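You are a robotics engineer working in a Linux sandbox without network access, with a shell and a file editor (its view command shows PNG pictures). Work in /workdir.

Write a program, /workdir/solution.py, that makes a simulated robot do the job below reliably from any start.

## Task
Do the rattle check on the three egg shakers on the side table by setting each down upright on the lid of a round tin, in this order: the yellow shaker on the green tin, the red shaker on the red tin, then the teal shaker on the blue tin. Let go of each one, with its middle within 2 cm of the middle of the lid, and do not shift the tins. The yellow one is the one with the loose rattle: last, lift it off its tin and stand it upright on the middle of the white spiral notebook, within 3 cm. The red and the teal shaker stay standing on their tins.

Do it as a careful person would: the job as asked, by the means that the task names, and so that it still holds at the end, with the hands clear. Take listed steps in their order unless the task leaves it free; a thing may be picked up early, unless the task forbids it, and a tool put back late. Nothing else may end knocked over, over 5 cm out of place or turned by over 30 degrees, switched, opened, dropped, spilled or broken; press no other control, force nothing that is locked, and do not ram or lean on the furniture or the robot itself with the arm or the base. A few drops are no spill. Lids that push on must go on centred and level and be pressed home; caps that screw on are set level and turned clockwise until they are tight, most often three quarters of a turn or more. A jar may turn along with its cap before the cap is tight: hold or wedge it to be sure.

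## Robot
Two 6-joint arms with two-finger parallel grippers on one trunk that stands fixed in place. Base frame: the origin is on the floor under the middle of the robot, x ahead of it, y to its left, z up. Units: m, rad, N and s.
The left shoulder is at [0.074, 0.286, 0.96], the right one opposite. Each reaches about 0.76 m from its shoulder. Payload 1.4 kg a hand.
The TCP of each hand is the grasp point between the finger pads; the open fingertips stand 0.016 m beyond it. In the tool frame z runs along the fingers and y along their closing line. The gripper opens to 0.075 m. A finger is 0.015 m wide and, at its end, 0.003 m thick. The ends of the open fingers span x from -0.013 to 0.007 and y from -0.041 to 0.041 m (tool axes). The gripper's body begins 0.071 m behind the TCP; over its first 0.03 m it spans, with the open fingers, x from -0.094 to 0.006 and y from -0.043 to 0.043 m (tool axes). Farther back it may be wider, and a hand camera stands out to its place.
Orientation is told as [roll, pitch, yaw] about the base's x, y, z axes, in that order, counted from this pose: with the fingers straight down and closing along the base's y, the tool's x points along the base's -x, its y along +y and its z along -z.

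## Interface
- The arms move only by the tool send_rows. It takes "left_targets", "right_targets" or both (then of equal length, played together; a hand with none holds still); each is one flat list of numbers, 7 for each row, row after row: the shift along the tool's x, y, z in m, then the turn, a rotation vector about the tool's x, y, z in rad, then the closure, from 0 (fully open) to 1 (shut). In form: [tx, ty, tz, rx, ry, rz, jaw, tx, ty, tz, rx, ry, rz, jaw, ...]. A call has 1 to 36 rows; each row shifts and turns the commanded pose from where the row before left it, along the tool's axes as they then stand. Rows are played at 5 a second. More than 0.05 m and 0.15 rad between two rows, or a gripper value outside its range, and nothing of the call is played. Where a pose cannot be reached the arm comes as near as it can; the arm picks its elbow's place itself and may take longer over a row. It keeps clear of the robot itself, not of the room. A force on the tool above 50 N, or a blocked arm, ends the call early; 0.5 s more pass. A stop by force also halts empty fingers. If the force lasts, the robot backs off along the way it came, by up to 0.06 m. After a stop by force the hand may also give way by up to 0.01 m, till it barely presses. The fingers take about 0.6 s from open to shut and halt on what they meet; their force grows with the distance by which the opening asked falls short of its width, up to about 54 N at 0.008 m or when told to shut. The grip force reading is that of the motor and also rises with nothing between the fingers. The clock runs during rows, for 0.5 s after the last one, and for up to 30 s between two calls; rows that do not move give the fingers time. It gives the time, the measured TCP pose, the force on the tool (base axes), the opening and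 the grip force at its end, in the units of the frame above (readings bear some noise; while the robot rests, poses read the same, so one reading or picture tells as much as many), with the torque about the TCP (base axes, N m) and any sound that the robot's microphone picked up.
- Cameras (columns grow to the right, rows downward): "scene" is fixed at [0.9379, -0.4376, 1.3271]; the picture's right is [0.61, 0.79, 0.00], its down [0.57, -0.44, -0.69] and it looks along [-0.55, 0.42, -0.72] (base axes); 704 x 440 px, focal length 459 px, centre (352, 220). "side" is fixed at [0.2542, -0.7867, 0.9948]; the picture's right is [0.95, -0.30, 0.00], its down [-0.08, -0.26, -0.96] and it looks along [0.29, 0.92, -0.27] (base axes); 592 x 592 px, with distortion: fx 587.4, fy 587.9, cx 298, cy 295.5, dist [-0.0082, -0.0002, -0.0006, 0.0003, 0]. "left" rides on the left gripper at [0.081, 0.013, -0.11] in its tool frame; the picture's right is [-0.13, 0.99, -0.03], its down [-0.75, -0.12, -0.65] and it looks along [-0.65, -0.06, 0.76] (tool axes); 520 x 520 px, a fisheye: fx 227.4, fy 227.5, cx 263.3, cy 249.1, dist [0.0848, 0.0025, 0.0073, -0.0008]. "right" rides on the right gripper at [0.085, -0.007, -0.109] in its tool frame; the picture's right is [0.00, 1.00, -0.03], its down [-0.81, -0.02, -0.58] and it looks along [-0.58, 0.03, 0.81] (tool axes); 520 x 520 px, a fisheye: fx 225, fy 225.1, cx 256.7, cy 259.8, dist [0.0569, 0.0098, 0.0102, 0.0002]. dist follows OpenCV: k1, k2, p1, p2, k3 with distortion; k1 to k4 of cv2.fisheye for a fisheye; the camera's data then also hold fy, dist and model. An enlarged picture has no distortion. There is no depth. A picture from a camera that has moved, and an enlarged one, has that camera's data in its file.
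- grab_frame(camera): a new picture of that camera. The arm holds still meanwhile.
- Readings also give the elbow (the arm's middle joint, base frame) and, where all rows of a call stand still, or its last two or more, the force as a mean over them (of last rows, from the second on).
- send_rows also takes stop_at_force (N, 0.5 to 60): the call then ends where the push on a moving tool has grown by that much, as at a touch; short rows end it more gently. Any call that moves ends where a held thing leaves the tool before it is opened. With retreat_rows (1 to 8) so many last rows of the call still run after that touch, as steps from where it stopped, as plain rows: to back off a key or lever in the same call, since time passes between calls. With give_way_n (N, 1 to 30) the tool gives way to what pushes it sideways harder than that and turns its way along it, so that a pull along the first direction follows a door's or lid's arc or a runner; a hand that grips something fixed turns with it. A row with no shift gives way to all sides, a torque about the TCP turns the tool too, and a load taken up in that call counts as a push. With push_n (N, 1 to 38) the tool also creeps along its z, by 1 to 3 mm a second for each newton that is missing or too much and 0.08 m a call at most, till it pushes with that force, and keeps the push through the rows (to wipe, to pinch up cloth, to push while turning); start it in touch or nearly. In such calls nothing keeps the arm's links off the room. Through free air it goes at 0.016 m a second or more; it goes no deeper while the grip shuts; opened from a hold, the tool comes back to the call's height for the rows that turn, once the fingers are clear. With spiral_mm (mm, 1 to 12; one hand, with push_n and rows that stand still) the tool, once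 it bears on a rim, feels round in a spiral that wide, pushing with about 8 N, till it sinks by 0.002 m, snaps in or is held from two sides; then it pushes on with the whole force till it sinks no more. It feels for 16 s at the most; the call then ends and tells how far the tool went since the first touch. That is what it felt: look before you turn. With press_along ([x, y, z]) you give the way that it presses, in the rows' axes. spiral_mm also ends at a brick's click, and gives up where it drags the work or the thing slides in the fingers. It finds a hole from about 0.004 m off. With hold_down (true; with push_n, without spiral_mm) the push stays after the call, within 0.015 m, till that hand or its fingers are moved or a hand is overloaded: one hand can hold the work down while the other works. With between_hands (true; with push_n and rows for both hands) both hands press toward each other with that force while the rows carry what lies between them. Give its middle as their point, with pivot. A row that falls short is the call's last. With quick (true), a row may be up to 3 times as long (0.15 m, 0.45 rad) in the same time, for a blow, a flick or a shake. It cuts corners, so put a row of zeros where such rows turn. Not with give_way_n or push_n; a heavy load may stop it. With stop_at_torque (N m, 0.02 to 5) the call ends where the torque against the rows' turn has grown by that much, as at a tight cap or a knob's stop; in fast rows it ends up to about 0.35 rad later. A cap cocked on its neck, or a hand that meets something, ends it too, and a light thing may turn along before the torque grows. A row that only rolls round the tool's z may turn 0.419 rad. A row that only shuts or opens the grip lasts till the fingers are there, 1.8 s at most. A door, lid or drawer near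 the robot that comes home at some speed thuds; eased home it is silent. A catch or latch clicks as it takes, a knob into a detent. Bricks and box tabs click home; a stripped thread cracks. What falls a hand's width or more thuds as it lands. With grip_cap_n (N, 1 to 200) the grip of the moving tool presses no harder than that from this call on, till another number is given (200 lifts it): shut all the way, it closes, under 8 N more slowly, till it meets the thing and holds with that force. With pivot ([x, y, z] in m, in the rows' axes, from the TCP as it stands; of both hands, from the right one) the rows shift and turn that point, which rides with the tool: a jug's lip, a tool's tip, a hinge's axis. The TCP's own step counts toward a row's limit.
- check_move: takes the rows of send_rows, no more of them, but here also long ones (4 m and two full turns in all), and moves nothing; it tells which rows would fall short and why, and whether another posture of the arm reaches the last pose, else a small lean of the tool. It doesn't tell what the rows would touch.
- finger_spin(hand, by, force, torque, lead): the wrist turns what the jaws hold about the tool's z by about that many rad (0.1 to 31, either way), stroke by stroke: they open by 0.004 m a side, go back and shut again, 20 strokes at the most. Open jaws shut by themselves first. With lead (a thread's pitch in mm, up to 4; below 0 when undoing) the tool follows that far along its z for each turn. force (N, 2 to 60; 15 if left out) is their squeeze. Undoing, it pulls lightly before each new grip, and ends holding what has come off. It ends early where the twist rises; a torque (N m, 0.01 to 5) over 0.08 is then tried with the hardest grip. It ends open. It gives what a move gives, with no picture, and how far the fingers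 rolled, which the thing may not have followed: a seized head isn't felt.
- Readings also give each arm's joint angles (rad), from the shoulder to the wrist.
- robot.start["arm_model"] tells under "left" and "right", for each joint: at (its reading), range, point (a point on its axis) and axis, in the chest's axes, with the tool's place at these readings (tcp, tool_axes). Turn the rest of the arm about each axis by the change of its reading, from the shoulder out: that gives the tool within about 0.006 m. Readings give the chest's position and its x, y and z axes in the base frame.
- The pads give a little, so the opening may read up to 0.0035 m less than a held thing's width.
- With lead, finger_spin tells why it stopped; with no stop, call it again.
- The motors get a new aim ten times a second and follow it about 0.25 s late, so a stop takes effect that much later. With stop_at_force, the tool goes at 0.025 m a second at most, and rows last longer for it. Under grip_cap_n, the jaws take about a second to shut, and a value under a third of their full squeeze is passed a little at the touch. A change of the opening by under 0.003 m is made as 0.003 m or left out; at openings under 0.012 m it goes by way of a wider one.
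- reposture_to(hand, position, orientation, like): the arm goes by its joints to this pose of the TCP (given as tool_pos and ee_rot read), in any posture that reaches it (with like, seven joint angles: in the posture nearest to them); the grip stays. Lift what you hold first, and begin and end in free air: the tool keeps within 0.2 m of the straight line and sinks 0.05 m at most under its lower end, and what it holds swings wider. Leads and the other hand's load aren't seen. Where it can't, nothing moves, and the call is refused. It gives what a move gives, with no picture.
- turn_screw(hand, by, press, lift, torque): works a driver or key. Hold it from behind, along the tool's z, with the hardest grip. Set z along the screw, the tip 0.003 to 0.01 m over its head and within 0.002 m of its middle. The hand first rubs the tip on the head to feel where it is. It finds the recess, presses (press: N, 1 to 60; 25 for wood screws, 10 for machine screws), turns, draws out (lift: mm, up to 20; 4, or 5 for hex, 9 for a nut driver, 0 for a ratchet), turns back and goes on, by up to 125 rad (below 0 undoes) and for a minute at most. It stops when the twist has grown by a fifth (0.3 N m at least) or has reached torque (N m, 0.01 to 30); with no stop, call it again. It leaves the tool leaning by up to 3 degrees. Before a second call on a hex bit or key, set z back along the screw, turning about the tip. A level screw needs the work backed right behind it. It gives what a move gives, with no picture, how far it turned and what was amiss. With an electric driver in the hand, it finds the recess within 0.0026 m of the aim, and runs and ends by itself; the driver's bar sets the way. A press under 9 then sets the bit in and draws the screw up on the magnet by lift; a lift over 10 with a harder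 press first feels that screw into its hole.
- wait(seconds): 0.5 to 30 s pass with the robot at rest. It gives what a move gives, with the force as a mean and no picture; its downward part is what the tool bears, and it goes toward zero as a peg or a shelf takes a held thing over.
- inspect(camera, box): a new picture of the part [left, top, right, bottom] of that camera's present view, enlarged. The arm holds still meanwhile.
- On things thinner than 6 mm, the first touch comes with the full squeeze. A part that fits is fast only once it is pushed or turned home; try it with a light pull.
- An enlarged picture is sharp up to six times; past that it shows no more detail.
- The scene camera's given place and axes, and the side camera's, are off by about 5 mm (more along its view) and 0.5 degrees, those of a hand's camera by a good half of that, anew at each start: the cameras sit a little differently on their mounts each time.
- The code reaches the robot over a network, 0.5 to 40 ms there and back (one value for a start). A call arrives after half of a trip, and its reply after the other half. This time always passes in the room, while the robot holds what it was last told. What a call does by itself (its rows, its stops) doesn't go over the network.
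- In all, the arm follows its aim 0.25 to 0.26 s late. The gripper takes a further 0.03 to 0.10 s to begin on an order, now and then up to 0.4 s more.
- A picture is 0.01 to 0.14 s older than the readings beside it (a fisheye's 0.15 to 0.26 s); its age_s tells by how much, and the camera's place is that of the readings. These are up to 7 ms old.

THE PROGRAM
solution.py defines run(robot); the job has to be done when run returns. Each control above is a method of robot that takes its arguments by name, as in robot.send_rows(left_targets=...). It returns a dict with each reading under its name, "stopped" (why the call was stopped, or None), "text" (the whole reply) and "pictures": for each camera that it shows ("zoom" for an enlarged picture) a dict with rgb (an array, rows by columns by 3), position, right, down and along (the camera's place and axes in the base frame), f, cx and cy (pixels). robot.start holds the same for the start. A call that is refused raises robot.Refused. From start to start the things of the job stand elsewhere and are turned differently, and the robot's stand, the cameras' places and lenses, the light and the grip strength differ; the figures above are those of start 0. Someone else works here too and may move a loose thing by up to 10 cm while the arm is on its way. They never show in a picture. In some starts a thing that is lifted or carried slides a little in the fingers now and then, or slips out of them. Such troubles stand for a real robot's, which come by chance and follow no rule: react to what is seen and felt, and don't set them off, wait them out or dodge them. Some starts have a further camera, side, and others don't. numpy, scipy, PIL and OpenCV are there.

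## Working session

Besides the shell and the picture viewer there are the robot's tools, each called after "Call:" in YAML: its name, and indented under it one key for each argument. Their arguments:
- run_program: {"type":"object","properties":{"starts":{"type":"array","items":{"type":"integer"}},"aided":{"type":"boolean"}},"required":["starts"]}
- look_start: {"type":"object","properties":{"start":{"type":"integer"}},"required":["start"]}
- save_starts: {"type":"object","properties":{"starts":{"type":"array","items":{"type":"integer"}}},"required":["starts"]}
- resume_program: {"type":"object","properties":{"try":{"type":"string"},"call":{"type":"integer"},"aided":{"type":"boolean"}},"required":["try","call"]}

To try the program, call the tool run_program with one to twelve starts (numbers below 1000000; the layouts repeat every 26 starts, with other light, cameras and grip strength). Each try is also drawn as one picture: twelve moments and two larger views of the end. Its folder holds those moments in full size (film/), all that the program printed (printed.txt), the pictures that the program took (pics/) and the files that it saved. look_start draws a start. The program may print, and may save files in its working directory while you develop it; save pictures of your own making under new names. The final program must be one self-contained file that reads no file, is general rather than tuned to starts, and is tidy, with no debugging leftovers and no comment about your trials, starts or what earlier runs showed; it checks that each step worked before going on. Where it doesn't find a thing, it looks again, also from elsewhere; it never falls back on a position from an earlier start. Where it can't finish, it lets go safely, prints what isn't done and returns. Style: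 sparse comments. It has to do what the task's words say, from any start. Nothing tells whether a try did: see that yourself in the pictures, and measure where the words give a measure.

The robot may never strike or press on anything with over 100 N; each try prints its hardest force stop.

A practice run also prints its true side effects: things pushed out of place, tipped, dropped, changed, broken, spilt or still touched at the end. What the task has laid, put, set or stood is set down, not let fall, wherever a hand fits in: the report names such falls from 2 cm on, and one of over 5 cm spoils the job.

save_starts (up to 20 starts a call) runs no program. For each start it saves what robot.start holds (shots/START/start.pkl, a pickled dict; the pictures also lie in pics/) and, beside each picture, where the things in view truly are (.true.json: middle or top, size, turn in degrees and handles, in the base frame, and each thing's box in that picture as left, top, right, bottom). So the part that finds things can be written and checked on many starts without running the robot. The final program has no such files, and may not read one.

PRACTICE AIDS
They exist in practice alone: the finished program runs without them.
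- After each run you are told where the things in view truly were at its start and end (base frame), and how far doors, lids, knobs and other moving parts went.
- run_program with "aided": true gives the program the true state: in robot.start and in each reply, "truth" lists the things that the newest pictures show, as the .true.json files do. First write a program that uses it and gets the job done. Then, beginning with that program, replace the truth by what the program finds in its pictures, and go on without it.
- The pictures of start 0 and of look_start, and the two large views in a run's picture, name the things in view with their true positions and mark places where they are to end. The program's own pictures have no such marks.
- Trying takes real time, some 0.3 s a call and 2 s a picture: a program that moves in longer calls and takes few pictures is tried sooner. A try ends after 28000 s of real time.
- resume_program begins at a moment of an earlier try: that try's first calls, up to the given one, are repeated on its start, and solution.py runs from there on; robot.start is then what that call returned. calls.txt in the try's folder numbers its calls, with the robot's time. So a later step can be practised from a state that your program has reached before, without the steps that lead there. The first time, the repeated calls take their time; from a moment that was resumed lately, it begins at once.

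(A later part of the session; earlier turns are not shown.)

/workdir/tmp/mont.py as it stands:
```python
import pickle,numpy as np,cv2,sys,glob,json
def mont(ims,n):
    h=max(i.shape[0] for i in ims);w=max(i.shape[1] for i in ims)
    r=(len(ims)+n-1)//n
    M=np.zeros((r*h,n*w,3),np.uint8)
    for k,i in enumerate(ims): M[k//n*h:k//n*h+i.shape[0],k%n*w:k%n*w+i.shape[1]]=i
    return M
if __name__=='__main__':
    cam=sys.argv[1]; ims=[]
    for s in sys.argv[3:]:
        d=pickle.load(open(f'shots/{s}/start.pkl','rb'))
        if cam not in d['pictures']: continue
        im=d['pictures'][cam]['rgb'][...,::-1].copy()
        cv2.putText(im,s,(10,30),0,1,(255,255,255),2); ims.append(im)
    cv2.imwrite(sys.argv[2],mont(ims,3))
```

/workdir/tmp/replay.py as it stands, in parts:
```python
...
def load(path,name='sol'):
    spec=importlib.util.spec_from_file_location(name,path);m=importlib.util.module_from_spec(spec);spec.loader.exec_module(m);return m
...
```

```bash
cd /workdir && grep -v "^   book\|take lack" runs/012_start24/notes.txt | cut -c1-240 | grep -n "" | sed -n '1,175p'
```

```text
1:  [0 t0] all ys,rs,ts,bt,rt,gt,nn dh2.8 sc 0.928 0.940
2:PLAN yellow shaker green tin None [0. 0. 1.] right cost 0.0 tilt 32 place tilt 32 [-2.7  0.   0.2]
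3:   route 0.2 [array([ 0.399, -0.307,  0.316]), array([ 0.45 , -0.214,  0.115]), array([ 0.45 , -0.214,  0.115])]
4:  [2 t5.9] look rs,ys,ts,rt,gt z125 off [ 1. -1. -3.] dh0.3 sc 0.930 0.944 | egg [0.453, -0.216, 0.58] tilt 0 up -0.5
5:  [4 t7.7] look rs,ts,ys,gt z94 off [ 1. -1. -3.] dh-0.4 sc 0.933 0.946 | egg [0.453, -0.216, 0.58] tilt 0 up -0.5
6:  [6 t9.4] look rs?,ts,ys z63 off [ 1. -1. -2.] dh-0.3 sc 0.933 0.946 | egg [0.453, -0.216, 0.58] tilt 0 up -0.5
7:  [8 t11.2] look ys,ts z34 off [-0. -0. -2.] dh-0.3 sc 0.934 0.946 | egg [0.453, -0.216, 0.58] tilt 0 up -0.5
8:  [10 t12.5] look ys,ts z26 off [ 0.  0. -2.] dh-0.2 sc 0.934 0.946 | egg [0.453, -0.216, 0.58] tilt 0 up -0.5
9:   held 0.78 0.67 [ 1.1 -0.3 -1.3] 0.0406
10:  [12 t16.5] look rs,ts z25 off [ 1.  0. -2.] dh-0.0 sc 0.932 0.946 | egg [0.453, -0.215, 0.58] tilt 0 up -0.5 est-true [-3.8  1.5 -0. ] esttilt 1
11:   route 1.7 [array([ 0.451, -0.213,  0.062]), array([ 0.565, -0.091,  0.064]), array([ 0.565, -0.091,  0.064])]
12:   held 0.8 0.67 [ 0.3 -0.2  0.1] 0.0406
13:  [14 t20.2] look ts,rt,gt z65 off [-0. -3. -4.] dh-0.5 sc 0.933 0.949 | egg [0.567, -0.1, 0.62] tilt 1 up 39.5 est-true [-2.7  3.  -1.9] esttilt 0
14:   lower lack [ -0.2   4.7 -17.6] deg [-0.2 -0.   0.8]
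15:   held 0.73 0.6 [-0.2 -0.1  0.5] 0.0406
16:  [16 t21.4] look ts,gt,rt z59 off [ 0. -3. -4.] dh-0.5 sc 0.932 0.949 | egg [0.566, -0.096, 0.614] tilt 1 up 33.5 est-true [-2.5  3.3 -1.3] esttilt 0
17:   lower lack [  0.8   0.5 -12.1] deg [-0.2 -0.1  0.4]
18:   press gap 12.1 sunk 13.7
19:   press gap -1.6 sunk 0.1
20:   held 0.63 0.52 [ 1.  -0.3 -0.6] 0.0406
21:  [19 t25.1] look ts,gt z46 off [ 1. -3. -4.] dh-0.4 sc 0.932 0.950 | egg [0.576, -0.091, 0.601] tilt 1 up 20.5 est-true [-3.7  1.8 -1.1] esttilt 1
22:   down [-8.6 -3.3  0.8]
23:  [21 t27.3] look ys,ts,gt z47 off [-0. -3. -4.] dh-0.2 sc 0.931 0.950 | egg [0.576, -0.091, 0.601] tilt 0 up 20.5
24:  [23 t30.1] look ys,ts,gt?,rt z125 off [-1. -3. -5.] dh-0.3 sc 0.932 0.951 | egg [0.576, -0.091, 0.601] tilt 0 up 20.5
25:DONE ('yellow shaker', 'green tin')
26:PLAN red shaker red tin None [0. 0. 1.] right cost 0.0 tilt 38 place tilt 38 [-3.   0.   0.4]
27:   route 0.2 [array([ 0.562, -0.093,  0.125]), array([ 0.558, -0.273,  0.115]), array([ 0.558, -0.273,  0.115])]
28:  [25 t33.0] look rs,ts,ys,gt,rt z101 off [-1.  3. -4.] dh-0.9 sc 0.935 0.954 | egg [0.563, -0.276, 0.58] tilt 0 up -0.5
29:  [27 t34.5] look rs,ys,gt,rt? z96 off [-0.  3. -4.] dh-0.9 sc 0.935 0.954 | egg [0.563, -0.276, 0.58] tilt 0 up -0.5
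30:  [29 t36.4] look rs,ys z66 off [-0.  3. -3.] dh-1.0 sc 0.935 0.954 | egg [0.563, -0.276, 0.58] tilt 0 up -0.5
31:  [31 t38.3] look ys,rs z35 off [-0.  3. -2.] dh-0.9 sc 0.935 0.955 | egg [0.563, -0.276, 0.58] tilt 0 up -0.5
32:  [33 t39.8] look ys,rs z26 off [-1.  3. -2.] dh-0.8 sc 0.934 0.954 | egg [0.563, -0.276, 0.58] tilt 0 up -0.5
33:   held 0.7 0.59 [ 0.5 -0.1 -0.5] 0.0409
34:  [35 t43.8] look ys z26 off [-1.  3. -2.] dh-0.8 sc 0.934 0.954 | egg [0.563, -0.275, 0.58] tilt 0 up -0.5 est-true [-2.3  2.6 -0.8] esttilt 1
35:   route 1.8 [array([ 0.561, -0.272,  0.062]), array([ 0.666, -0.17 ,  0.065]), array([ 0.666, -0.17 ,  0.065])]
36:   held 0.75 0.47 [ 0.9  0.1 -0.9] 0.0409
37:  [37 t47.3] look gt?,ys,bt?,rt z57 off [-1. -0. -5.] dh-0.8 sc 0.934 0.956 | egg [0.663, -0.178, 0.612] tilt 1 up 31.5 est-true [-2.8  3.5 -1.3] esttilt 0
38:   lower lack [  5.3   4.2 -10.3] deg [ 0.  -0.3  0.1]
39:   held 0.77 0.47 [ 0.8  0.1 -1. ] 0.0409
40:  [39 t48.5] look ys,gt?,bt?,rt z59 off [-1. -0. -5.] dh-0.8 sc 0.933 0.956 | egg [0.667, -0.177, 0.614] tilt 1 up 33.5 est-true [-2.7  4.2 -1.3] esttilt 0
41:   lower lack [  1.4   2.6 -12.2] deg [-0.  -0.1  0.1]
42:   press gap 12.2 sunk 12.9
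43:   press gap -0.7 sunk 0.1
44:   held 0.76 0.44 [ 0.4  0.1 -0.6] 0.0409
45:  [42 t52.2] look bt?,rt z46 off [-2. -1. -5.] dh-1.1 sc 0.934 0.957 | egg [0.678, -0.173, 0.602] tilt 2 up 21.5 est-true [-2.7  3.3 -2.8] esttilt 2
46:   down [-9.4 -0.6  1.2]
47:  [44 t55.0] look rs,bt?,rt z47 off [-3.  0. -6.] dh-1.2 sc 0.934 0.958 | egg [0.679, -0.173, 0.601] tilt 0 up 20.5
48:  [46 t57.9] look rs?,gt?,ys,rt?,bt z122 off [-2. -1. -6.] dh-1.2 sc 0.934 0.958 | egg [0.679, -0.173, 0.601] tilt 0 up 20.5
49:DONE ('red shaker', 'red tin')
50:PLAN teal shaker blue tin None [0. 0. 1.] right cost 0.9 tilt 44 place tilt 44 [-3.3  0.   0.6]
51:  park left [0.2552 0.0992 0.9201]
52:   route 0.2 [array([0.332, 0.035, 0.321]), array([0.255, 0.099, 0.367]), array([0.255, 0.099, 0.367])]
53:   route 0.2 [array([ 0.66 , -0.173,  0.122]), array([0.521, 0.043, 0.114]), array([0.521, 0.043, 0.114])]
54:  [49 t65.2] look ts,bt? z107 off [ 1. -4. -6.] dh-1.3 sc 0.934 0.958 | egg [0.525, 0.041, 0.58] tilt 0 up -0.5
55:  [51 t67.0] look bt?,ts z79 off [ 1. -4. -6.] dh-1.3 sc 0.934 0.959 | egg [0.525, 0.041, 0.58] tilt 0 up -0.5
56:  [53 t68.8] look bt?,ts z46 off [ 1. -4. -6.] dh-1.3 sc 0.934 0.959 | egg [0.525, 0.041, 0.58] tilt 0 up -0.5
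57:  [55 t70.3] look ts,bt? z33 off [ 0. -4. -6.] dh-1.2 sc 0.934 0.959 | egg [0.525, 0.041, 0.58] tilt 0 up -0.5
58:  [57 t71.7] look ts z26 off [-0. -3. -6.] dh-1.3 sc 0.934 0.959 | egg [0.525, 0.041, 0.58] tilt 0 up -0.5
59:   held 0.74 0.32 [ 1.7  0.2 -2.3] 0.0409
60:  [59 t75.6] look  z26 off [-0. -3. -6.] dh-1.3 sc 0.934 0.959 | egg [0.525, 0.041, 0.58] tilt 0 up -0.5 est-true [-3.2  3.8 -0.6] esttilt 0
61:   route 2.0 [array([0.523, 0.048, 0.075]), array([ 0.64 , -0.043,  0.075]), array([ 0.64 , -0.043,  0.065])]
62:   !! cut short stopped in row 12 (right hand): the held thing left the tool; the commanded pose is now the measured one [' 12 (right hand): the held thing left the tool; the commanded pose is now the measured one'] [-0.051   0.036   0.0041
63:SETBACK the arm did not get where it should
64:  [65 t83.3] all rs,ys,rt,bt,gt?,nn z141 off [-2. -2. -7.] dh-1.1 sc 0.936 0.960 | egg [0.576, -0.091, 0.601] tilt 0 up 20.5
65:   attitude ['scene'] [ 0.54 -0.11 -0.84] fit 0.80 flipped 0.76 upright 0.33
66:   attitude ['scene', 'right'] [ 0.03  1.   -0.01] fit 0.59 flipped 0.49 upright 0.29
67:  [67 t83.3] found rs,ys,rt,bt,gt?,nn,ts? z141 off [-2. -2. -7.] dh-1.1 sc 0.936 0.960 | egg [0.517, -0.04, 0.573] tilt 99 est tilt 91 on table err [-2.5  1.8  0.2] up -7.5
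68:PLAN teal shaker table [ 0.431 -0.183] [-1.  0.  0.] left cost 21.3 tilt 55 place tilt 55 [3.4 0.  5.3]
69:  park right [ 0.4183 -0.3358  0.9601]
70:   route 0.2 [array([ 0.586, -0.006,  0.141]), array([ 0.418, -0.336,  0.407]), array([ 0.418, -0.336,  0.407])]
71:   route 0.4 [array([0.258, 0.1  , 0.365]), array([ 0.515, -0.036,  0.116]), array([ 0.515, -0.036,  0.116])]
72:  [70 t112.7] look ts?,ys,rs?,gt?,bt z113 off [-2.  1.  2.] dh-1.0 sc 0.934 0.958 | egg [0.517, -0.04, 0.573] tilt 99 up -7.5
73:  [72 t114.6] look ts?,ys?,rs?,gt?,bt? z86 off [-1.  4.  1.] dh-1.0 sc 0.933 0.957 | egg [0.517, -0.04, 0.573] tilt 99 up -7.5
74:  [74 t116.5] look ts?,ys?,rs?,bt? z57 off [-1.  6.  1.] dh-1.4 sc 0.933 0.957 | egg [0.517, -0.04, 0.573] tilt 99 up -7.5
75:  [76 t118.1] look ts?,ys?,rs? z36 off [-1.  6.  1.] dh-1.5 sc 0.933 0.957 | egg [0.517, -0.04, 0.573] tilt 99 up -7.5
76:  [78 t119.5] look ys?,ts?,rs? z27 off [-2.  6.  1.] dh-1.5 sc 0.933 0.957 | egg [0.517, -0.04, 0.573] tilt 99 up -7.5
77:   held 0.65 0.08 [ 5.3  0.1 -2.9] 0.0406
78:  [80 t123.6] look ys?,rs? z21 off [-3.  6. -1.] dh-1.5 sc 0.932 0.957 | egg [0.516, -0.04, 0.573] tilt 99 up -7.5 est-true [-3.3  7.4 -2.1] esttilt 91
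79:   route 2.5 [array([ 0.513, -0.038,  0.09 ]), array([ 0.43 , -0.174,  0.09 ]), array([ 0.43 , -0.174,  0.053])]
80:   held 0.61 0.31 [4.3 1.5 1.9] 0.0403
81:  [82 t129.7] look  z50 off [-3.  5.  2.] dh-1.5 sc 0.932 0.957 | egg [0.436, -0.17, 0.597] tilt 102 up 16.5 est-true [-0.7  2.3  0.5] esttilt 89
82:   lower lack [-11.   -6.6 -24.5] deg [-1.  -0.5 -0.4]
83:   held 0.61 0.31 [4.2 1.4 1.9] 0.0403
84:  [84 t131.1] look  z38 off [-3.  5.  2.] dh-1.5 sc 0.932 0.957 | egg [0.431, -0.174, 0.585] tilt 102 up 4.5 est-true [-1.5  2.2  0.6] esttilt 90
85:   lower lack [ -5.2  -2.5 -12.6] deg [-0.6 -0.2 -0.2]
86:   held 0.62 0.32 [4.1 1.5 2.1] 0.0403
87:  [86 t132.3] look  z39 off [-3.  5.  2.] dh-1.5 sc 0.932 0.957 | egg [0.427, -0.178, 0.586] tilt 102 up 5.5 est-true [-0.5  1.6  0.4] esttilt 90
88:   lower lack [ -2.2   2.1 -13.4] deg [-0.1  0.  -0.1]
89:   press gap 13.4 sunk 12.5
90:   press gap 0.9 sunk 0.2
91:   held 0.63 0.4 [3.1 0.9 3. ] 0.0403
92:  [89 t136.0] look  z26 off [-3.  5.  2.] dh-1.5 sc 0.932 0.957 | egg [0.434, -0.187, 0.574] tilt 104 up -6.5 est-true [-0.2  1.7  0.4] esttilt 91
93:   down [-2.8  2.3 -1.4]
94:  [91 t137.9] look ts? z28 off [-5.  4.  1.] dh-1.3 sc 0.932 0.956 | egg [0.436, -0.185, 0.573] tilt 99 up -7.5
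95:  [93 t141.0] look ts?,ys,rs z124 off [-2.  3.  2.] dh-1.8 sc 0.933 0.957 | egg [0.436, -0.185, 0.573] tilt 99 up -7.5
96:   misfit scene blue tin 61 False False
97:  [96 t141.0] all rs,ts,ys,gt?,rt,bt,nn z123 off [-1.  2.  1.] dh-1.9 sc 0.934 0.957 | egg [0.436, -0.185, 0.573] tilt 99 up -7.5
98:   attitude ['scene', 'left'] [-0.98  0.09 -0.17] fit 0.80 flipped 0.53 upright 0.44
99:  [98 t141.0] found rs,ys,gt?,rt,bt,nn,ts z123 off [-0.  2.  1.] dh-1.9 sc 0.935 0.958 | egg [0.436, -0.185, 0.573] tilt 99 est tilt 100 on table err [-1.  -0.8  3.5] up -7.5
100:PLAN teal shaker table [ 0.431 -0.193] [0. 0. 1.] right cost 7.5 tilt 55 place tilt 45 [3.8 0.  5.7]
101:  park left [0.3354 0.0682 0.9201]
102:   route 0.3 [array([ 0.429, -0.177,  0.123]), array([0.335, 0.068, 0.368]), array([0.335, 0.068, 0.368])]
103:   route 0.2 [array([ 0.418, -0.335,  0.402]), array([ 0.433, -0.186,  0.121]), array([ 0.433, -0.186,  0.121])]
104:  [101 t156.6] look ts?,ys,rs z125 off [ 4. -6. -3.] dh-2.2 sc 0.935 0.958 | egg [0.436, -0.185, 0.573] tilt 99 up -7.5
105:  [103 t158.3] look ts?,ys,rs z96 off [ 4. -6. -2.] dh-2.2 sc 0.935 0.958 | egg [0.436, -0.185, 0.573] tilt 99 up -7.5
106:  [105 t160.1] look ys?,ts,rs z66 off [ 1. -6. -2.] dh-2.3 sc 0.935 0.958 | egg [0.436, -0.185, 0.573] tilt 99 up -7.5
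107:  [107 t161.8] look ts? z40 off [-1. -5. -3.] dh-2.3 sc 0.935 0.958 | egg [0.436, -0.185, 0.573] tilt 99 up -7.5
108:  [109 t163.2] look ts? z30 off [-2. -5. -2.] dh-2.4 sc 0.935 0.958 | egg [0.436, -0.185, 0.573] tilt 99 up -7.5
109:   held 0.71 0.46 [3.  0.1 5.6] 0.0409
110:  [111 t167.2] look ys z29 off [-1. -6. -3.] dh-2.3 sc 0.935 0.958 | egg [0.435, -0.185, 0.573] tilt 99 up -7.5 est-true [ 1.3 -1.2  1.7] esttilt 99
111:   route 1.6 [array([ 0.433, -0.186,  0.05 ]), array([ 0.434, -0.199,  0.05 ]), array([ 0.434, -0.199,  0.046])]
112:   held 0.92 0.44 [ 6.7 -0.4  0.2] 0.0409
113:  [113 t173.2] look ys,gt?,rt z44 off [ 3. -0.  0.] dh-2.1 sc 0.935 0.957 | egg [0.436, -0.193, 0.6] tilt 2 up 19.5 est-true [ 0.4 -1.6  0.5] esttilt 2
114:   lower lack [ -6.    2.1 -22.3] deg [ 1.1  1.3 -0.5]
115:   held 0.95 0.4 [ 6.6 -0.3  0.3] 0.0409
116:  [115 t174.7] look ys,gt?,rt z35 off [4. 0. 0.] dh-2.1 sc 0.935 0.957 | egg [0.432, -0.192, 0.59] tilt 1 up 9.5 est-true [ 0.4 -0.9  0.9] esttilt 0
117:   lower lack [ -1.5   0.1 -12.8] deg [0.4 0.1 0. ]
118:   press gap 12.8 sunk 5.2
119:   press gap 7.5 sunk -1.2
120:   held 0.96 0.4 [ 6.7 -0.3  0.3] 0.0409
121:  [118 t178.8] look ys,gt?,rt z31 off [4. 0. 1.] dh-2.1 sc 0.935 0.957 | egg [0.435, -0.192, 0.588] tilt 1 up 7.5 est-true [ 0.5 -0.2 -0.4] esttilt 2
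122:   down [-3.8 -1.  -9.3]
123:   route 1.9 [array([ 0.438, -0.197,  0.05 ]), array([ 0.419, -0.201,  0.052]), array([ 0.419, -0.201,  0.052])]
124:   held 0.84 0.42 [ 6.8 -0.3  0.4] 0.0409
125:  [120 t181.4] look ys,gt?,rt z37 off [ 4. -2.  0.] dh-2.1 sc 0.935 0.957 | egg [0.407, -0.197, 0.592] tilt 6 up 11.5 est-true [ 1.  -1.5  0.9] esttilt 5
126:   lower lack [  7.4   0.9 -14.3] deg [ 0.1 -1.   0.7]
127:   held 0.75 0.51 [ 6.7 -0.3  0.4] 0.0409
128:  [122 t182.5] look rs?,ys,gt?,rt z45 off [ 5. -2.  1.] dh-2.1 sc 0.935 0.957 | egg [0.425, -0.197, 0.6] tilt 8 up 19.5 est-true [ 1.2 -1.1  1.1] esttilt 8
129:   lower lack [-12.    0.5 -22.2] deg [0.1 1.6 0.6]
130:   held 0.87 0.43 [ 6.9 -0.4  0.1] 0.0409
131:  [124 t183.9] look ys,gt?,rt z33 off [ 4. -2.  1.] dh-2.1 sc 0.935 0.957 | egg [0.413, -0.197, 0.588] tilt 6 up 7.5 est-true [ 0.9 -0.6  1.6] esttilt 5
132:   lower lack [  1.4   0.  -10.9] deg [ 0.1 -0.7  0.4]
133:   press gap 10.9 sunk 7.8
134:   press gap 3.1 sunk 0.8
135:   press gap 2.3 sunk -0.3
136:   held 0.9 0.39 [ 6.9 -0.4  0.1] 0.0409
137:  [128 t188.9] look ys,gt?,rt z25 off [ 4. -2.  1.] dh-2.2 sc 0.935 0.957 | egg [0.413, -0.196, 0.582] tilt 5 up 1.5 est-true [ 1.1 -0.7 -0.1] esttilt 4
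138:   down [15.2  2.8 -3.3]
139:  [130 t191.2] look ts?,ys,gt?,rt z24 off [ 4. -1. -1.] dh-2.2 sc 0.935 0.957 | egg [0.413, -0.195, 0.58] tilt 0 up -0.5
140:  [132 t194.4] look rs?,ys,ts,rt,gt?,bt? z127 off [ 5. -2. -3.] dh-2.4 sc 0.936 0.958 | egg [0.413, -0.195, 0.58] tilt 0 up -0.5
141:  [135 t194.4] all rs?,ts,ys,gt?,rt,bt,nn z128 off [ 4. -2. -3.] dh-2.3 sc 0.937 0.958 | egg [0.413, -0.195, 0.58] tilt 0 up -0.5
142:   attitude ['scene', 'right'] [ 0.03 -0.01 -1.  ] fit 0.81 flipped 0.82 upright 0.82
143:  [137 t194.4] found rs?,ys,gt?,rt,bt,nn,ts z127 off [ 4. -2. -3.] dh-2.3 sc 0.937 0.958 | egg [0.413, -0.195, 0.58] tilt 0 est tilt 0 on table err [-0.   0.3 -2.1] up -0.5
144:PLAN teal shaker blue tin None [0. 0. 1.] right cost 0.6 tilt 44 place tilt 44 [-3.3  0.   0.6]
145:   route 0.3 [array([ 0.412, -0.2  ,  0.127]), array([ 0.41 , -0.195,  0.114]), array([ 0.41 , -0.195,  0.114])]
146:  [139 t204.2] look ts,rs,ys z103 off [ 4. -4. -5.] dh-2.2 sc 0.937 0.958 | egg [0.413, -0.195, 0.58] tilt 0 up -0.5
147:  [141 t206.0] look ts,ys,rs z73 off [ 4. -3. -5.] dh-2.2 sc 0.937 0.958 | egg [0.413, -0.195, 0.58] tilt 0 up -0.5
148:  [143 t207.8] look ts,ys,rs z45 off [ 2. -3. -4.] dh-2.3 sc 0.937 0.959 | egg [0.413, -0.195, 0.58] tilt 0 up -0.5
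149:  [145 t209.1] look ys?,ts,rs z34 off [ 1. -4. -4.] dh-2.3 sc 0.937 0.958 | egg [0.413, -0.195, 0.58] tilt 0 up -0.5
150:  [147 t210.5] look ts,rs z24 off [-0. -4. -4.] dh-2.3 sc 0.937 0.958 | egg [0.413, -0.195, 0.58] tilt 0 up -0.5
151:   held 0.51 0.44 [-2.9  0.1 -1.1] 0.0409
152:  [149 t214.4] look  z24 off [-0. -4. -4.] dh-2.3 sc 0.937 0.958 | egg [0.413, -0.196, 0.58] tilt 0 up -0.5 est-true [-1.5  0.5 -2. ] esttilt 0
153:   route 3.4 [array([ 0.41 , -0.196,  0.135]), array([ 0.642, -0.044,  0.135]), array([ 0.642, -0.044,  0.063])]
154:   held 0.69 0.58 [-2.3  0.  -1.6] 0.0409
155:  [151 t221.0] look rt?,rs?,ys,bt?,gt? z59 off [ 2. -6. -6.] dh-2.3 sc 0.937 0.959 | egg [0.64, -0.046, 0.615] tilt 0 up 34.5 est-true [ 0.9  2.3 -1.8] esttilt 0
156:   lower lack [  2.6  -0.  -14.2] deg [ 0.1  0.  -0.2]
157:   press gap 14.2 sunk 13.5
158:   press gap 0.7 sunk 0.2
159:   held 0.7 0.37 [-2.   0.  -1.8] 0.0409
160:  [154 t224.6] look gt?,ys,bt? z44 off [ 2. -7. -7.] dh-2.3 sc 0.936 0.959 | egg [0.65, -0.04, 0.602] tilt 2 up 21.5 est-true [ 0.3  1.  -3.1] esttilt 2
161:   down [-7.5 -5.   0.5]
162:  [156 t226.9] look ts?,gt?,ys,bt? z44 off [ 1. -6. -7.] dh-2.3 sc 0.936 0.960 | egg [0.652, -0.04, 0.601] tilt 0 up 20.5
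163:  [158 t229.8] look rs,ts,ys,bt,rt z125 off [ 1. -5. -8.] dh-2.3 sc 0.937 0.960 | egg [0.652, -0.04, 0.601] tilt 0 up 20.5
164:DONE ('teal shaker', 'blue tin')
165:PLAN yellow shaker notebook None [0. 0. 1.] right cost 0.4 tilt 40 place tilt 40 [-3.1  0.   0.5]
166:  park left [0.3242 0.1194 0.9601]
167:   route 0.2 [array([0.328, 0.07 , 0.351]), array([0.324, 0.119, 0.408]), array([0.324, 0.119, 0.408])]
168:   route 0.2 [array([ 0.638, -0.045,  0.125]), array([ 0.573, -0.091,  0.136]), array([ 0.573, -0.091,  0.136])]
169:  [161 t233.7] look ts,rs,ys,gt?,rt z119 off [-0. -4. -6.] dh-2.3 sc 0.937 0.960 | egg [0.576, -0.091, 0.601] tilt 0 up 20.5
170:  [163 t235.2] look ts,rs,ys,gt?,rt z120 off [ 0. -2. -6.] dh-2.4 sc 0.937 0.960 | egg [0.576, -0.091, 0.601] tilt 0 up 20.5
171:  [165 t236.9] look rs,ys,gt?,rt z89 off [ 1. -2. -6.] dh-2.4 sc 0.937 0.960 | egg [0.576, -0.091, 0.601] tilt 0 up 20.5
172:  [167 t238.6] look rs,ys,gt z58 off [ 1. -3. -6.] dh-2.4 sc 0.937 0.960 | egg [0.576, -0.091, 0.601] tilt 0 up 20.5
173:  [169 t239.9] look ys,rs,gt? z45 off [ 1. -3. -6.] dh-2.4 sc 0.937 0.960 | egg [0.576, -0.091, 0.601] tilt 0 up 20.5
174:   held 0.69 0.45 [-1.5  0.1 -2.2] 0.0406
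175:  [171 t243.8] look rs,gt? z45 off [ 1. -4. -6.] dh-2.4 sc 0.937 0.961 | egg [0.577, -0.092, 0.601] tilt 0 up 20.5 est-true [-1.5  0.4 -2. ] esttilt 0
```

View /workdir/runs/012_start25/film.png

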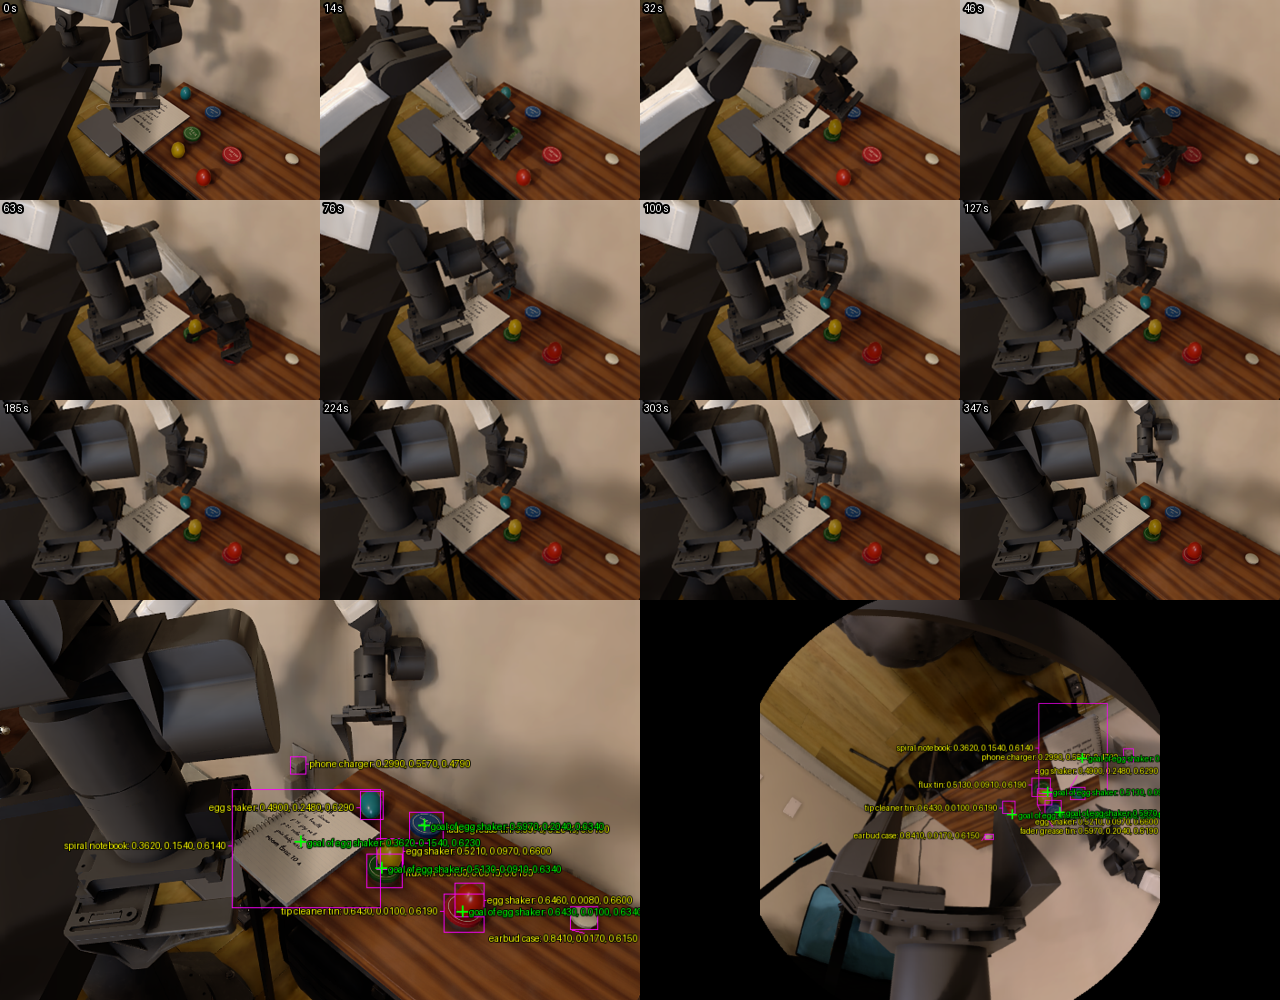

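```bash
cd /workdir && grep -n "GRIP_FORCE\|grip_cap" tmp/src_v1/*.py tmp/src_v2/*.py runs/009_start11/solution.py | head; cat > tmp/calls.py <<'E'
import pickle,sys,numpy as np
np.set_printoptions(precision=4,suppress=True,linewidth=250)
s,c=pickle.load(open(f'runs/{sys.argv[1]}/rec.pkl','rb'))
for i in range(int(sys.argv[2]),int(sys.argv[3])):
    n,kw,r=c[i-1]
    print(i,n,{k:(v if not k.endswith('targets') else len(v)//7) for k,v in kw.items()})
    if n=='send_rows':
        side=[k for k in kw if k.endswith('targets')][0].split('_')[0]
        print('    ',r['time'],r['stopped'],{k[len(side)+1:]:r[k] for k in r if k.startswith(side) and 'elbow' not in k})
        ex=[l for l in r['text'].split('\n') if not l.startswith(('left','right','time','chest'))]
        print('    ',ex)
E
python3 tmp/calls.py 012_start25 59 67; python3 tmp/calls.py 012_start24 56 64
```

```text
tmp/src_v1/d_hand.py:4:GRIP_FORCE = 18
tmp/src_v1/d_hand.py:105:        return self.send([[0] * 6 + [closure]] * 4, grip_cap_n=GRIP_FORCE)
tmp/src_v2/d_hand.py:4:GRIP_FORCE = 18
tmp/src_v2/d_hand.py:112:        return self.send([[0] * 6 + [closure]] * 4, grip_cap_n=GRIP_FORCE)
runs/009_start11/solution.py:739:GRIP_FORCE = 18
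runs/009_start11/solution.py:840:        return self.send([[0] * 6 + [closure]] * 4, grip_cap_n=GRIP_FORCE)
59 send_rows {'left_targets': 3}
     77.4 None {'tool_pos': [0.4856, 0.3009, 0.632], 'ee_rot': [-0.03, -0.662, -0.005], 'wrist_force': [-1.5, -0.5, 3.0], 'ft_torque': [0.01, 0.06, -0.04], 'gripper_width': 0.0749, 'gripper_force': 0.0, 'joint angles': [-0.017, 1.045, 0.0, 2.077, -0.642, 1.527, -0.017], "joints allow a turn about the tool's z of": [2.094, -2.094]}
     []
60 grab_frame {'camera': 'left'}
61 send_rows {'left_targets': 4, 'grip_cap_n': 18}
     81.1 None {'tool_pos': [0.4885, 0.3015, 0.6327], 'ee_rot': [-0.03, -0.667, -0.004], 'wrist_force': [-1.7, -0.7, 1.0], 'mean force': [-1.34, -0.48, 1.77], 'ft_torque': [0.0, 0.0, 0.03], 'gripper_width': 0.045, 'gripper_force': 14.9, 'joint angles': [-0.019, 1.047, 0.0, 2.072, -0.642, 1.527, -0.017], "joints allow a turn about the tool's z of": [2.094, -2.094]}
     []
62 grab_frame {'camera': 'left'}
63 send_rows {'left_targets': 14}
     84.0 stopped in row 6 (left hand): the held thing left the tool; the commanded pose is now the measured one {'tool_pos': [0.5071, 0.2895, 0.6755], 'ee_rot': [-0.031, -0.677, -0.026], 'wrist_force': [-0.2, 0.2, -0.7], 'ft_torque': [-0.01, -0.01, -0.07], 'gripper_width': 0.0242, 'gripper_force': 0.1, 'joint angles': [0.009, 0.915, 0.0, 2.053, -0.503, 1.529, -0.014], "joints allow a turn about the tool's z of": [2.094, -2.094]}
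     ['stopped in row 6 (left hand): the held thing left the tool; the commanded pose is now the measured one']
64 send_rows {'left_targets': 4, 'grip_cap_n': 18}
     85.7 None {'tool_pos': [0.5071, 0.2897, 0.6754], 'ee_rot': [-0.031, -0.677, -0.026], 'wrist_force': [0.6, 0.0, 0.1], 'mean force': [-0.03, 0.09, 0.18], 'ft_torque': [-0.01, -0.01, -0.03], 'gripper_width': 0.0746, 'gripper_force': 0.0, 'joint angles': [0.009, 0.915, 0.0, 2.053, -0.503, 1.529, -0.014], "joints allow a turn about the tool's z of": [2.094, -2.094]}
     []
65 send_rows {'left_targets': 8}
     87.9 None {'tool_pos': [0.5076, 0.2898, 0.7518], 'ee_rot': [-0.031, -0.677, -0.026], 'wrist_force': [4.2, -0.1, -2.4], 'ft_torque': [-0.02, -0.02, -0.01], 'gripper_width': 0.0746, 'gripper_force': 0.1, 'joint angles': [0.009, 0.656, 0.0, 2.086, -0.278, 1.529, -0.014], "joints allow a turn about the tool's z of": [2.094, -2.094]}
     []
66 inspect {'camera': 'scene', 'box': [265, 170, 599, 413]}
56 send_rows {'right_targets': 3}
     71.7 None {'tool_pos': [0.5219, 0.0494, 0.5842], 'ee_rot': [-0.013, -0.791, 1.311], 'wrist_force': [-5.6, -3.1, 4.1], 'ft_torque': [-0.06, 0.02, -0.04], 'gripper_width': 0.075, 'gripper_force': 0.1, 'joint angles': [0.545, 1.553, 0.0, 1.011, -0.059, 1.066, -0.59], "joints allow a turn about the tool's z of": [2.618, -1.396]}
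     []
57 grab_frame {'camera': 'right'}
58 send_rows {'right_targets': 4, 'grip_cap_n': 18}
     75.6 None {'tool_pos': [0.5228, 0.0509, 0.5846], 'ee_rot': [-0.014, -0.792, 1.323], 'wrist_force': [-1.9, -1.1, 0.7], 'mean force': [-3.06, -1.8, 2.82], 'ft_torque': [-0.04, 0.05, -0.01], 'gripper_width': 0.0409, 'gripper_force': 15.8, 'joint angles': [0.546, 1.56, 0.0, 0.995, -0.047, 1.059, -0.6], "joints allow a turn about the tool's z of": [2.618, -1.396]}
     []
59 grab_frame {'camera': 'right'}
60 send_rows {'right_targets': 19}
     79.5 stopped in row 12 (right hand): the held thing left the tool; the commanded pose is now the measured one {'tool_pos': [0.5897, -0.0036, 0.6283], 'ee_rot': [0.014, -0.813, 0.55], 'wrist_force': [-1.1, 0.2, 2.4], 'ft_torque': [-0.03, 0.03, -0.09], 'gripper_width': 0.0202, 'gripper_force': 0.2, 'joint angles': [0.499, 1.417, 0.0, 1.161, -0.248, 1.522, -0.035], "joints allow a turn about the tool's z of": [2.094, -1.92]}
     ['stopped in row 12 (right hand): the held thing left the tool; the commanded pose is now the measured one']
61 send_rows {'right_targets': 4, 'grip_cap_n': 18}
     81.2 None {'tool_pos': [0.5896, -0.0031, 0.6286], 'ee_rot': [0.012, -0.815, 0.55], 'wrist_force': [0.3, 0.3, 0.1], 'mean force': [0.29, 0.2, -0.2], 'ft_torque': [-0.02, -0.01, 0.01], 'gripper_width': 0.075, 'gripper_force': 0.1, 'joint angles': [0.501, 1.417, 0.0, 1.161, -0.248, 1.522, -0.033], "joints allow a turn about the tool's z of": [2.094, -1.92]}
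     []
62 send_rows {'right_targets': 8}
     83.3 None {'tool_pos': [0.5881, -0.0038, 0.7004], 'ee_rot': [0.014, -0.806, 0.55], 'wrist_force': [3.4, 1.5, -2.6], 'ft_torque': [0.02, -0.05, 0.03], 'gripper_width': 0.075, 'gripper_force': 0.1, 'joint angles': [0.499, 1.197, 0.0, 1.29, -0.15, 1.522, -0.035], "joints allow a turn about the tool's z of": [2.094, -1.92]}
     []
63 inspect {'camera': 'scene', 'box': [226, 165, 579, 360]}
```

```bash
cd /workdir && ls runs/012_start25/pics | tr '\n' ' '; cat tmp/m.py; cat tmp/replay.py; cat tmp/ov.py
```

```text
000_left.json 000_left.png 000_right.json 000_right.png 000_scene.json 000_scene.png 000_side.json 000_side.png 004_right.json 004_right.png 006_right.json 006_right.png 008_right.json 008_right.png 011_right.json 011_right.png 013_right.json 013_right.png 016_right.json 016_right.png 018_right.json 018_right.png 020_right.json 020_right.png 024_right.json 024_right.png 026_right.json 026_right.png 029_right.json 029_right.png 033_left.json 033_left.png 035_left.json 035_left.png 037_left.json 037_left.png 040_left.json 040_left.png 042_left.json 042_left.png 044_left.json 044_left.png 047_left.json 047_left.png 049_left.json 049_left.png 052_left.json 052_left.png 055_left.json 055_left.png 058_left.json 058_left.png 060_left.json 060_left.png 063_left.json 063_left.png 065_left.json 065_left.png 067_left.json 067_left.png 070_left.json 070_left.png 072_left.json 072_left.png 075_left.json 075_left.png 080_zoom.json 080_zoom.png 081_left.json 081_left.png 082_zoom.json 082_zoom.png 085_left.json 085_left.png 087_left.json 087_left.png 089_zoom.json 089_zoom.png 090_left.json 090_left.png 091_zoom.json 091_zoom.png 095_zoom.json 095_zoom.png 096_left.json 096_left.png 097_zoom.json 097_zoom.png 098_zoom.json 098_zoom.png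 100_left.json 100_left.png 101_zoom.json 101_zoom.png 102_zoom.json 102_zoom.png 104_left.json 104_left.png 105_zoom.json 105_zoom.png 106_zoom.json 106_zoom.png 108_left.json 108_left.png 109_zoom.json 109_zoom.png 110_zoom.json 110_zoom.png 112_left.json 112_left.png 113_zoom.json 113_zoom.png 114_zoom.json 114_zoom.png 116_left.json 116_left.png 117_zoom.json 117_zoom.png 118_zoom.json 118_zoom.png 120_left.json 120_left.png 121_zoom.json 121_zoom.png 124_left.json 124_left.png 126_left.json 126_left.png 128_left.json 128_left.png 130_zoom.json 130_zoom.png 131_left.json 131_left.png 132_zoom.json 132_zoom.png 135_left.json 135_left.png 137_left.json 137_left.png 139_zoom.json 139_zoom.png 140_left.json 140_left.png 141_zoom.json 141_zoom.png 145_left.json 145_left.png 147_left.json 147_left.png 149_left.json 149_left.png 151_left.json 151_left.png 153_zoom.json 153_zoom.png 154_left.json 154_left.png 155_zoom.json 155_zoom.png import sys,cv2,numpy as np
sys.path.insert(0,'/workdir/tmp')
from mont import mont
# m.py out ncols height files
out,n,h=sys.argv[1],int(sys.argv[2]),int(sys.argv[3]); ims=[]
for f in sys.argv[4:]:
    im=cv2.imread(f); im=cv2.resize(im,(int(im.shape[1]*h/im.shape[0]),h),interpolation=cv2.INTER_AREA if h<im.shape[0] else cv2.INTER_CUBIC)
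    cv2.putText(im,f.split('/')[-1][:-4],(5,15),0,0.5,(0,255,255),1); ims.append(im)
cv2.imwrite(out,mont(ims,n))
"""Replays a run with its own solution.py; collects each hand-camera sighting as a sample."""
import sys,pickle,importlib.util,os,numpy as np
def load(path,name='sol'):
    spec=importlib.util.spec_from_file_location(name,path);m=importlib.util.module_from_spec(spec);spec.loader.exec_module(m);return m
class Done(Exception): pass
class Fake:
    class Refused(Exception): pass
    def __init__(s,d):
        s.start,s.calls=pickle.load(open(d+'/rec.pkl','rb'));s.i=0
    def __getattr__(s,name):
        def call(**kw):
            if s.i>=len(s.calls) or s.calls[s.i][0]!=name: raise Done()
            s.i+=1;return s.calls[s.i-1][2]
        return call
def samples(d):
    f=d+'/samples.pkl'
    if os.path.exists(f): return pickle.load(open(f,'rb'))
    S=load(d+'/solution.py');S.NOSIDE=False;S.Recorder.close=lambda s:None
    robot=Fake(d);out=[]
    def add(job,view):
        w=job.world;eye,axes=w.camera(view)
        j=max(i for i in range(robot.i) if view.source in (robot.calls[i][2].get('pictures') or {}))
        things={n:((w.place(n)-eye)@axes/w.state[1 if n in S.EGGS else 2],w.axis.get(n,S.UP)@axes) for n in w.known-{S.BOOK}}
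        if w.held:
            e,a=job.hand.mount;things[w.held]=((job.grip.middle-e)@a/w.egg_scale,job.grip.axis@a)
        out.append(dict(run=d,call=j+1,side=view.source,pic=robot.calls[j][2]['pictures'][view.source],truth=robot.calls[j][2].get('truth'),things=things,up=S.UP@axes,held=w.held,cam=(eye,axes),mount=view.mount,scale=w.state[1:3].copy(),rests=dict(w.rests_on),width=job.hand.width,table=w.table,tool=view.tool))
    last={}
    v0=S.Hand.view
    def view(self,p=None):
        last['v']=v0(self,p);return last['v']
    S.Hand.view=view
    l0=S.Job.look
    def look(self,*a,**k):
        try: return l0(self,*a,**k)
        finally: add(self,last['v'])
    S.Job.look=look
    import io,contextlib
    try:
        with contextlib.redirect_stdout(io.StringIO()): S.run(robot)
    except Done: print('diverged',d,robot.i)
    pickle.dump(out,open(f,'wb'));return out
import sys,cv2,numpy as np
sys.path.insert(0,'/workdir/tmp')
from replay import *
from mont import mont
S=load('/workdir/solution.py','cur')
def tile(s,name=None,size=300,o=None,text=''):
    if name is None: name=min(S.EGGS,key=lambda n:np.linalg.norm(s['things'][n][0]-(-s['mount'][0])@s['mount'][1]))
    v=S.View(s['pic'],s['side']);seed,axis=s['things'][name]
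    if o is None: o=S.Outline(v,name,seed,s['up'],axis)
    px=v.pixels(o.lift(o.points));c=v.pixels(seed);r=max(np.ptp(px,axis=0).max()*0.9,20)
    k=size/2/r;M=np.array([[k,0,size/2-k*c[0]],[0,k,size/2-k*c[1]]])
    im=cv2.warpAffine(np.ascontiguousarray(s['pic']['rgb'][...,::-1]),M,(size,size),flags=cv2.INTER_CUBIC)
    for p in px: cv2.circle(im,tuple(np.rint((M@np.r_[p,1])).astype(int).tolist()),1,(255,255,255),-1)
    cv2.putText(im,f"{s['run'][5:].replace('start','')}:{s['call']} s{o.support:.2f} m{o.match:.2f} p{o.purity:.2f} c{int(o.right_colour)} r{o.ring:.1f}",(2,12),0,0.42,(0,255,255) if o.likely else (255,0,255),1)
    cv2.putText(im,text,(2,size-6),0,0.42,(0,255,255),1)
    return im
if __name__=='__main__':
    ims=[]
    for a in sys.argv[1:]:
        d,cs=a.split(':');ss=samples('runs/'+d)
        for c in cs.split(','):
            ims.append(tile(min(ss,key=lambda s:abs(s['call']-int(c)))))
    cv2.imwrite('tmp/a.png',mont(ims,4))
```

```bash
cd /workdir && P=runs/012_start25/pics; python3 tmp/m.py tmp/a.png 3 520 $P/075_left.png $P/081_left.png $P/082_zoom.png $P/085_left.png $P/087_left.png $P/090_left.png; python3 - <<'E'
import pickle
s,c=pickle.load(open('/workdir/runs/012_start25/rec.pkl','rb'))
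for i in (65,66,67):
    print([t for t in c[i][2]['truth'] if t['name']=='egg shaker'])
E
```

```text
[{'name': 'egg shaker', 'centre': [0.521, 0.097, 0.66], 'size': [0.046, 0.046, 0.059], 'yaw': -25.0, 'tilt': 0, 'foot_top_z': [0.631, 0.689]}, {'name': 'egg shaker', 'centre': [0.646, 0.008, 0.66], 'size': [0.046, 0.046, 0.059], 'yaw': 0.0, 'tilt': 0, 'foot_top_z': [0.631, 0.689]}, {'name': 'egg shaker', 'centre': [0.49, 0.248, 0.629], 'size': [0.046, 0.046, 0.059], 'yaw': 10.0, 'tilt': 99, 'foot_top_z': [0.593, 0.666]}]
[{'name': 'egg shaker', 'centre': [0.521, 0.097, 0.66], 'size': [0.046, 0.046, 0.059], 'yaw': -25.0, 'tilt': 0, 'foot_top_z': [0.631, 0.689]}, {'name': 'egg shaker', 'centre': [0.646, 0.008, 0.66], 'size': [0.046, 0.046, 0.059], 'yaw': 0.0, 'tilt': 0, 'foot_top_z': [0.631, 0.689]}, {'name': 'egg shaker', 'centre': [0.49, 0.248, 0.629], 'size': [0.046, 0.046, 0.059], 'yaw': 10.0, 'tilt': 99, 'foot_top_z': [0.593, 0.666]}]
[{'name': 'egg shaker', 'centre': [0.521, 0.097, 0.66], 'size': [0.046, 0.046, 0.059], 'yaw': -25.0, 'tilt': 0, 'foot_top_z': [0.631, 0.689]}, {'name': 'egg shaker', 'centre': [0.646, 0.008, 0.66], 'size': [0.046, 0.046, 0.059], 'yaw': 0.0, 'tilt': 0, 'foot_top_z': [0.631, 0.689]}, {'name': 'egg shaker', 'centre': [0.49, 0.248, 0.629], 'size': [0.046, 0.046, 0.059], 'yaw': 10.0, 'tilt': 99, 'foot_top_z': [0.593, 0.666]}]
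```

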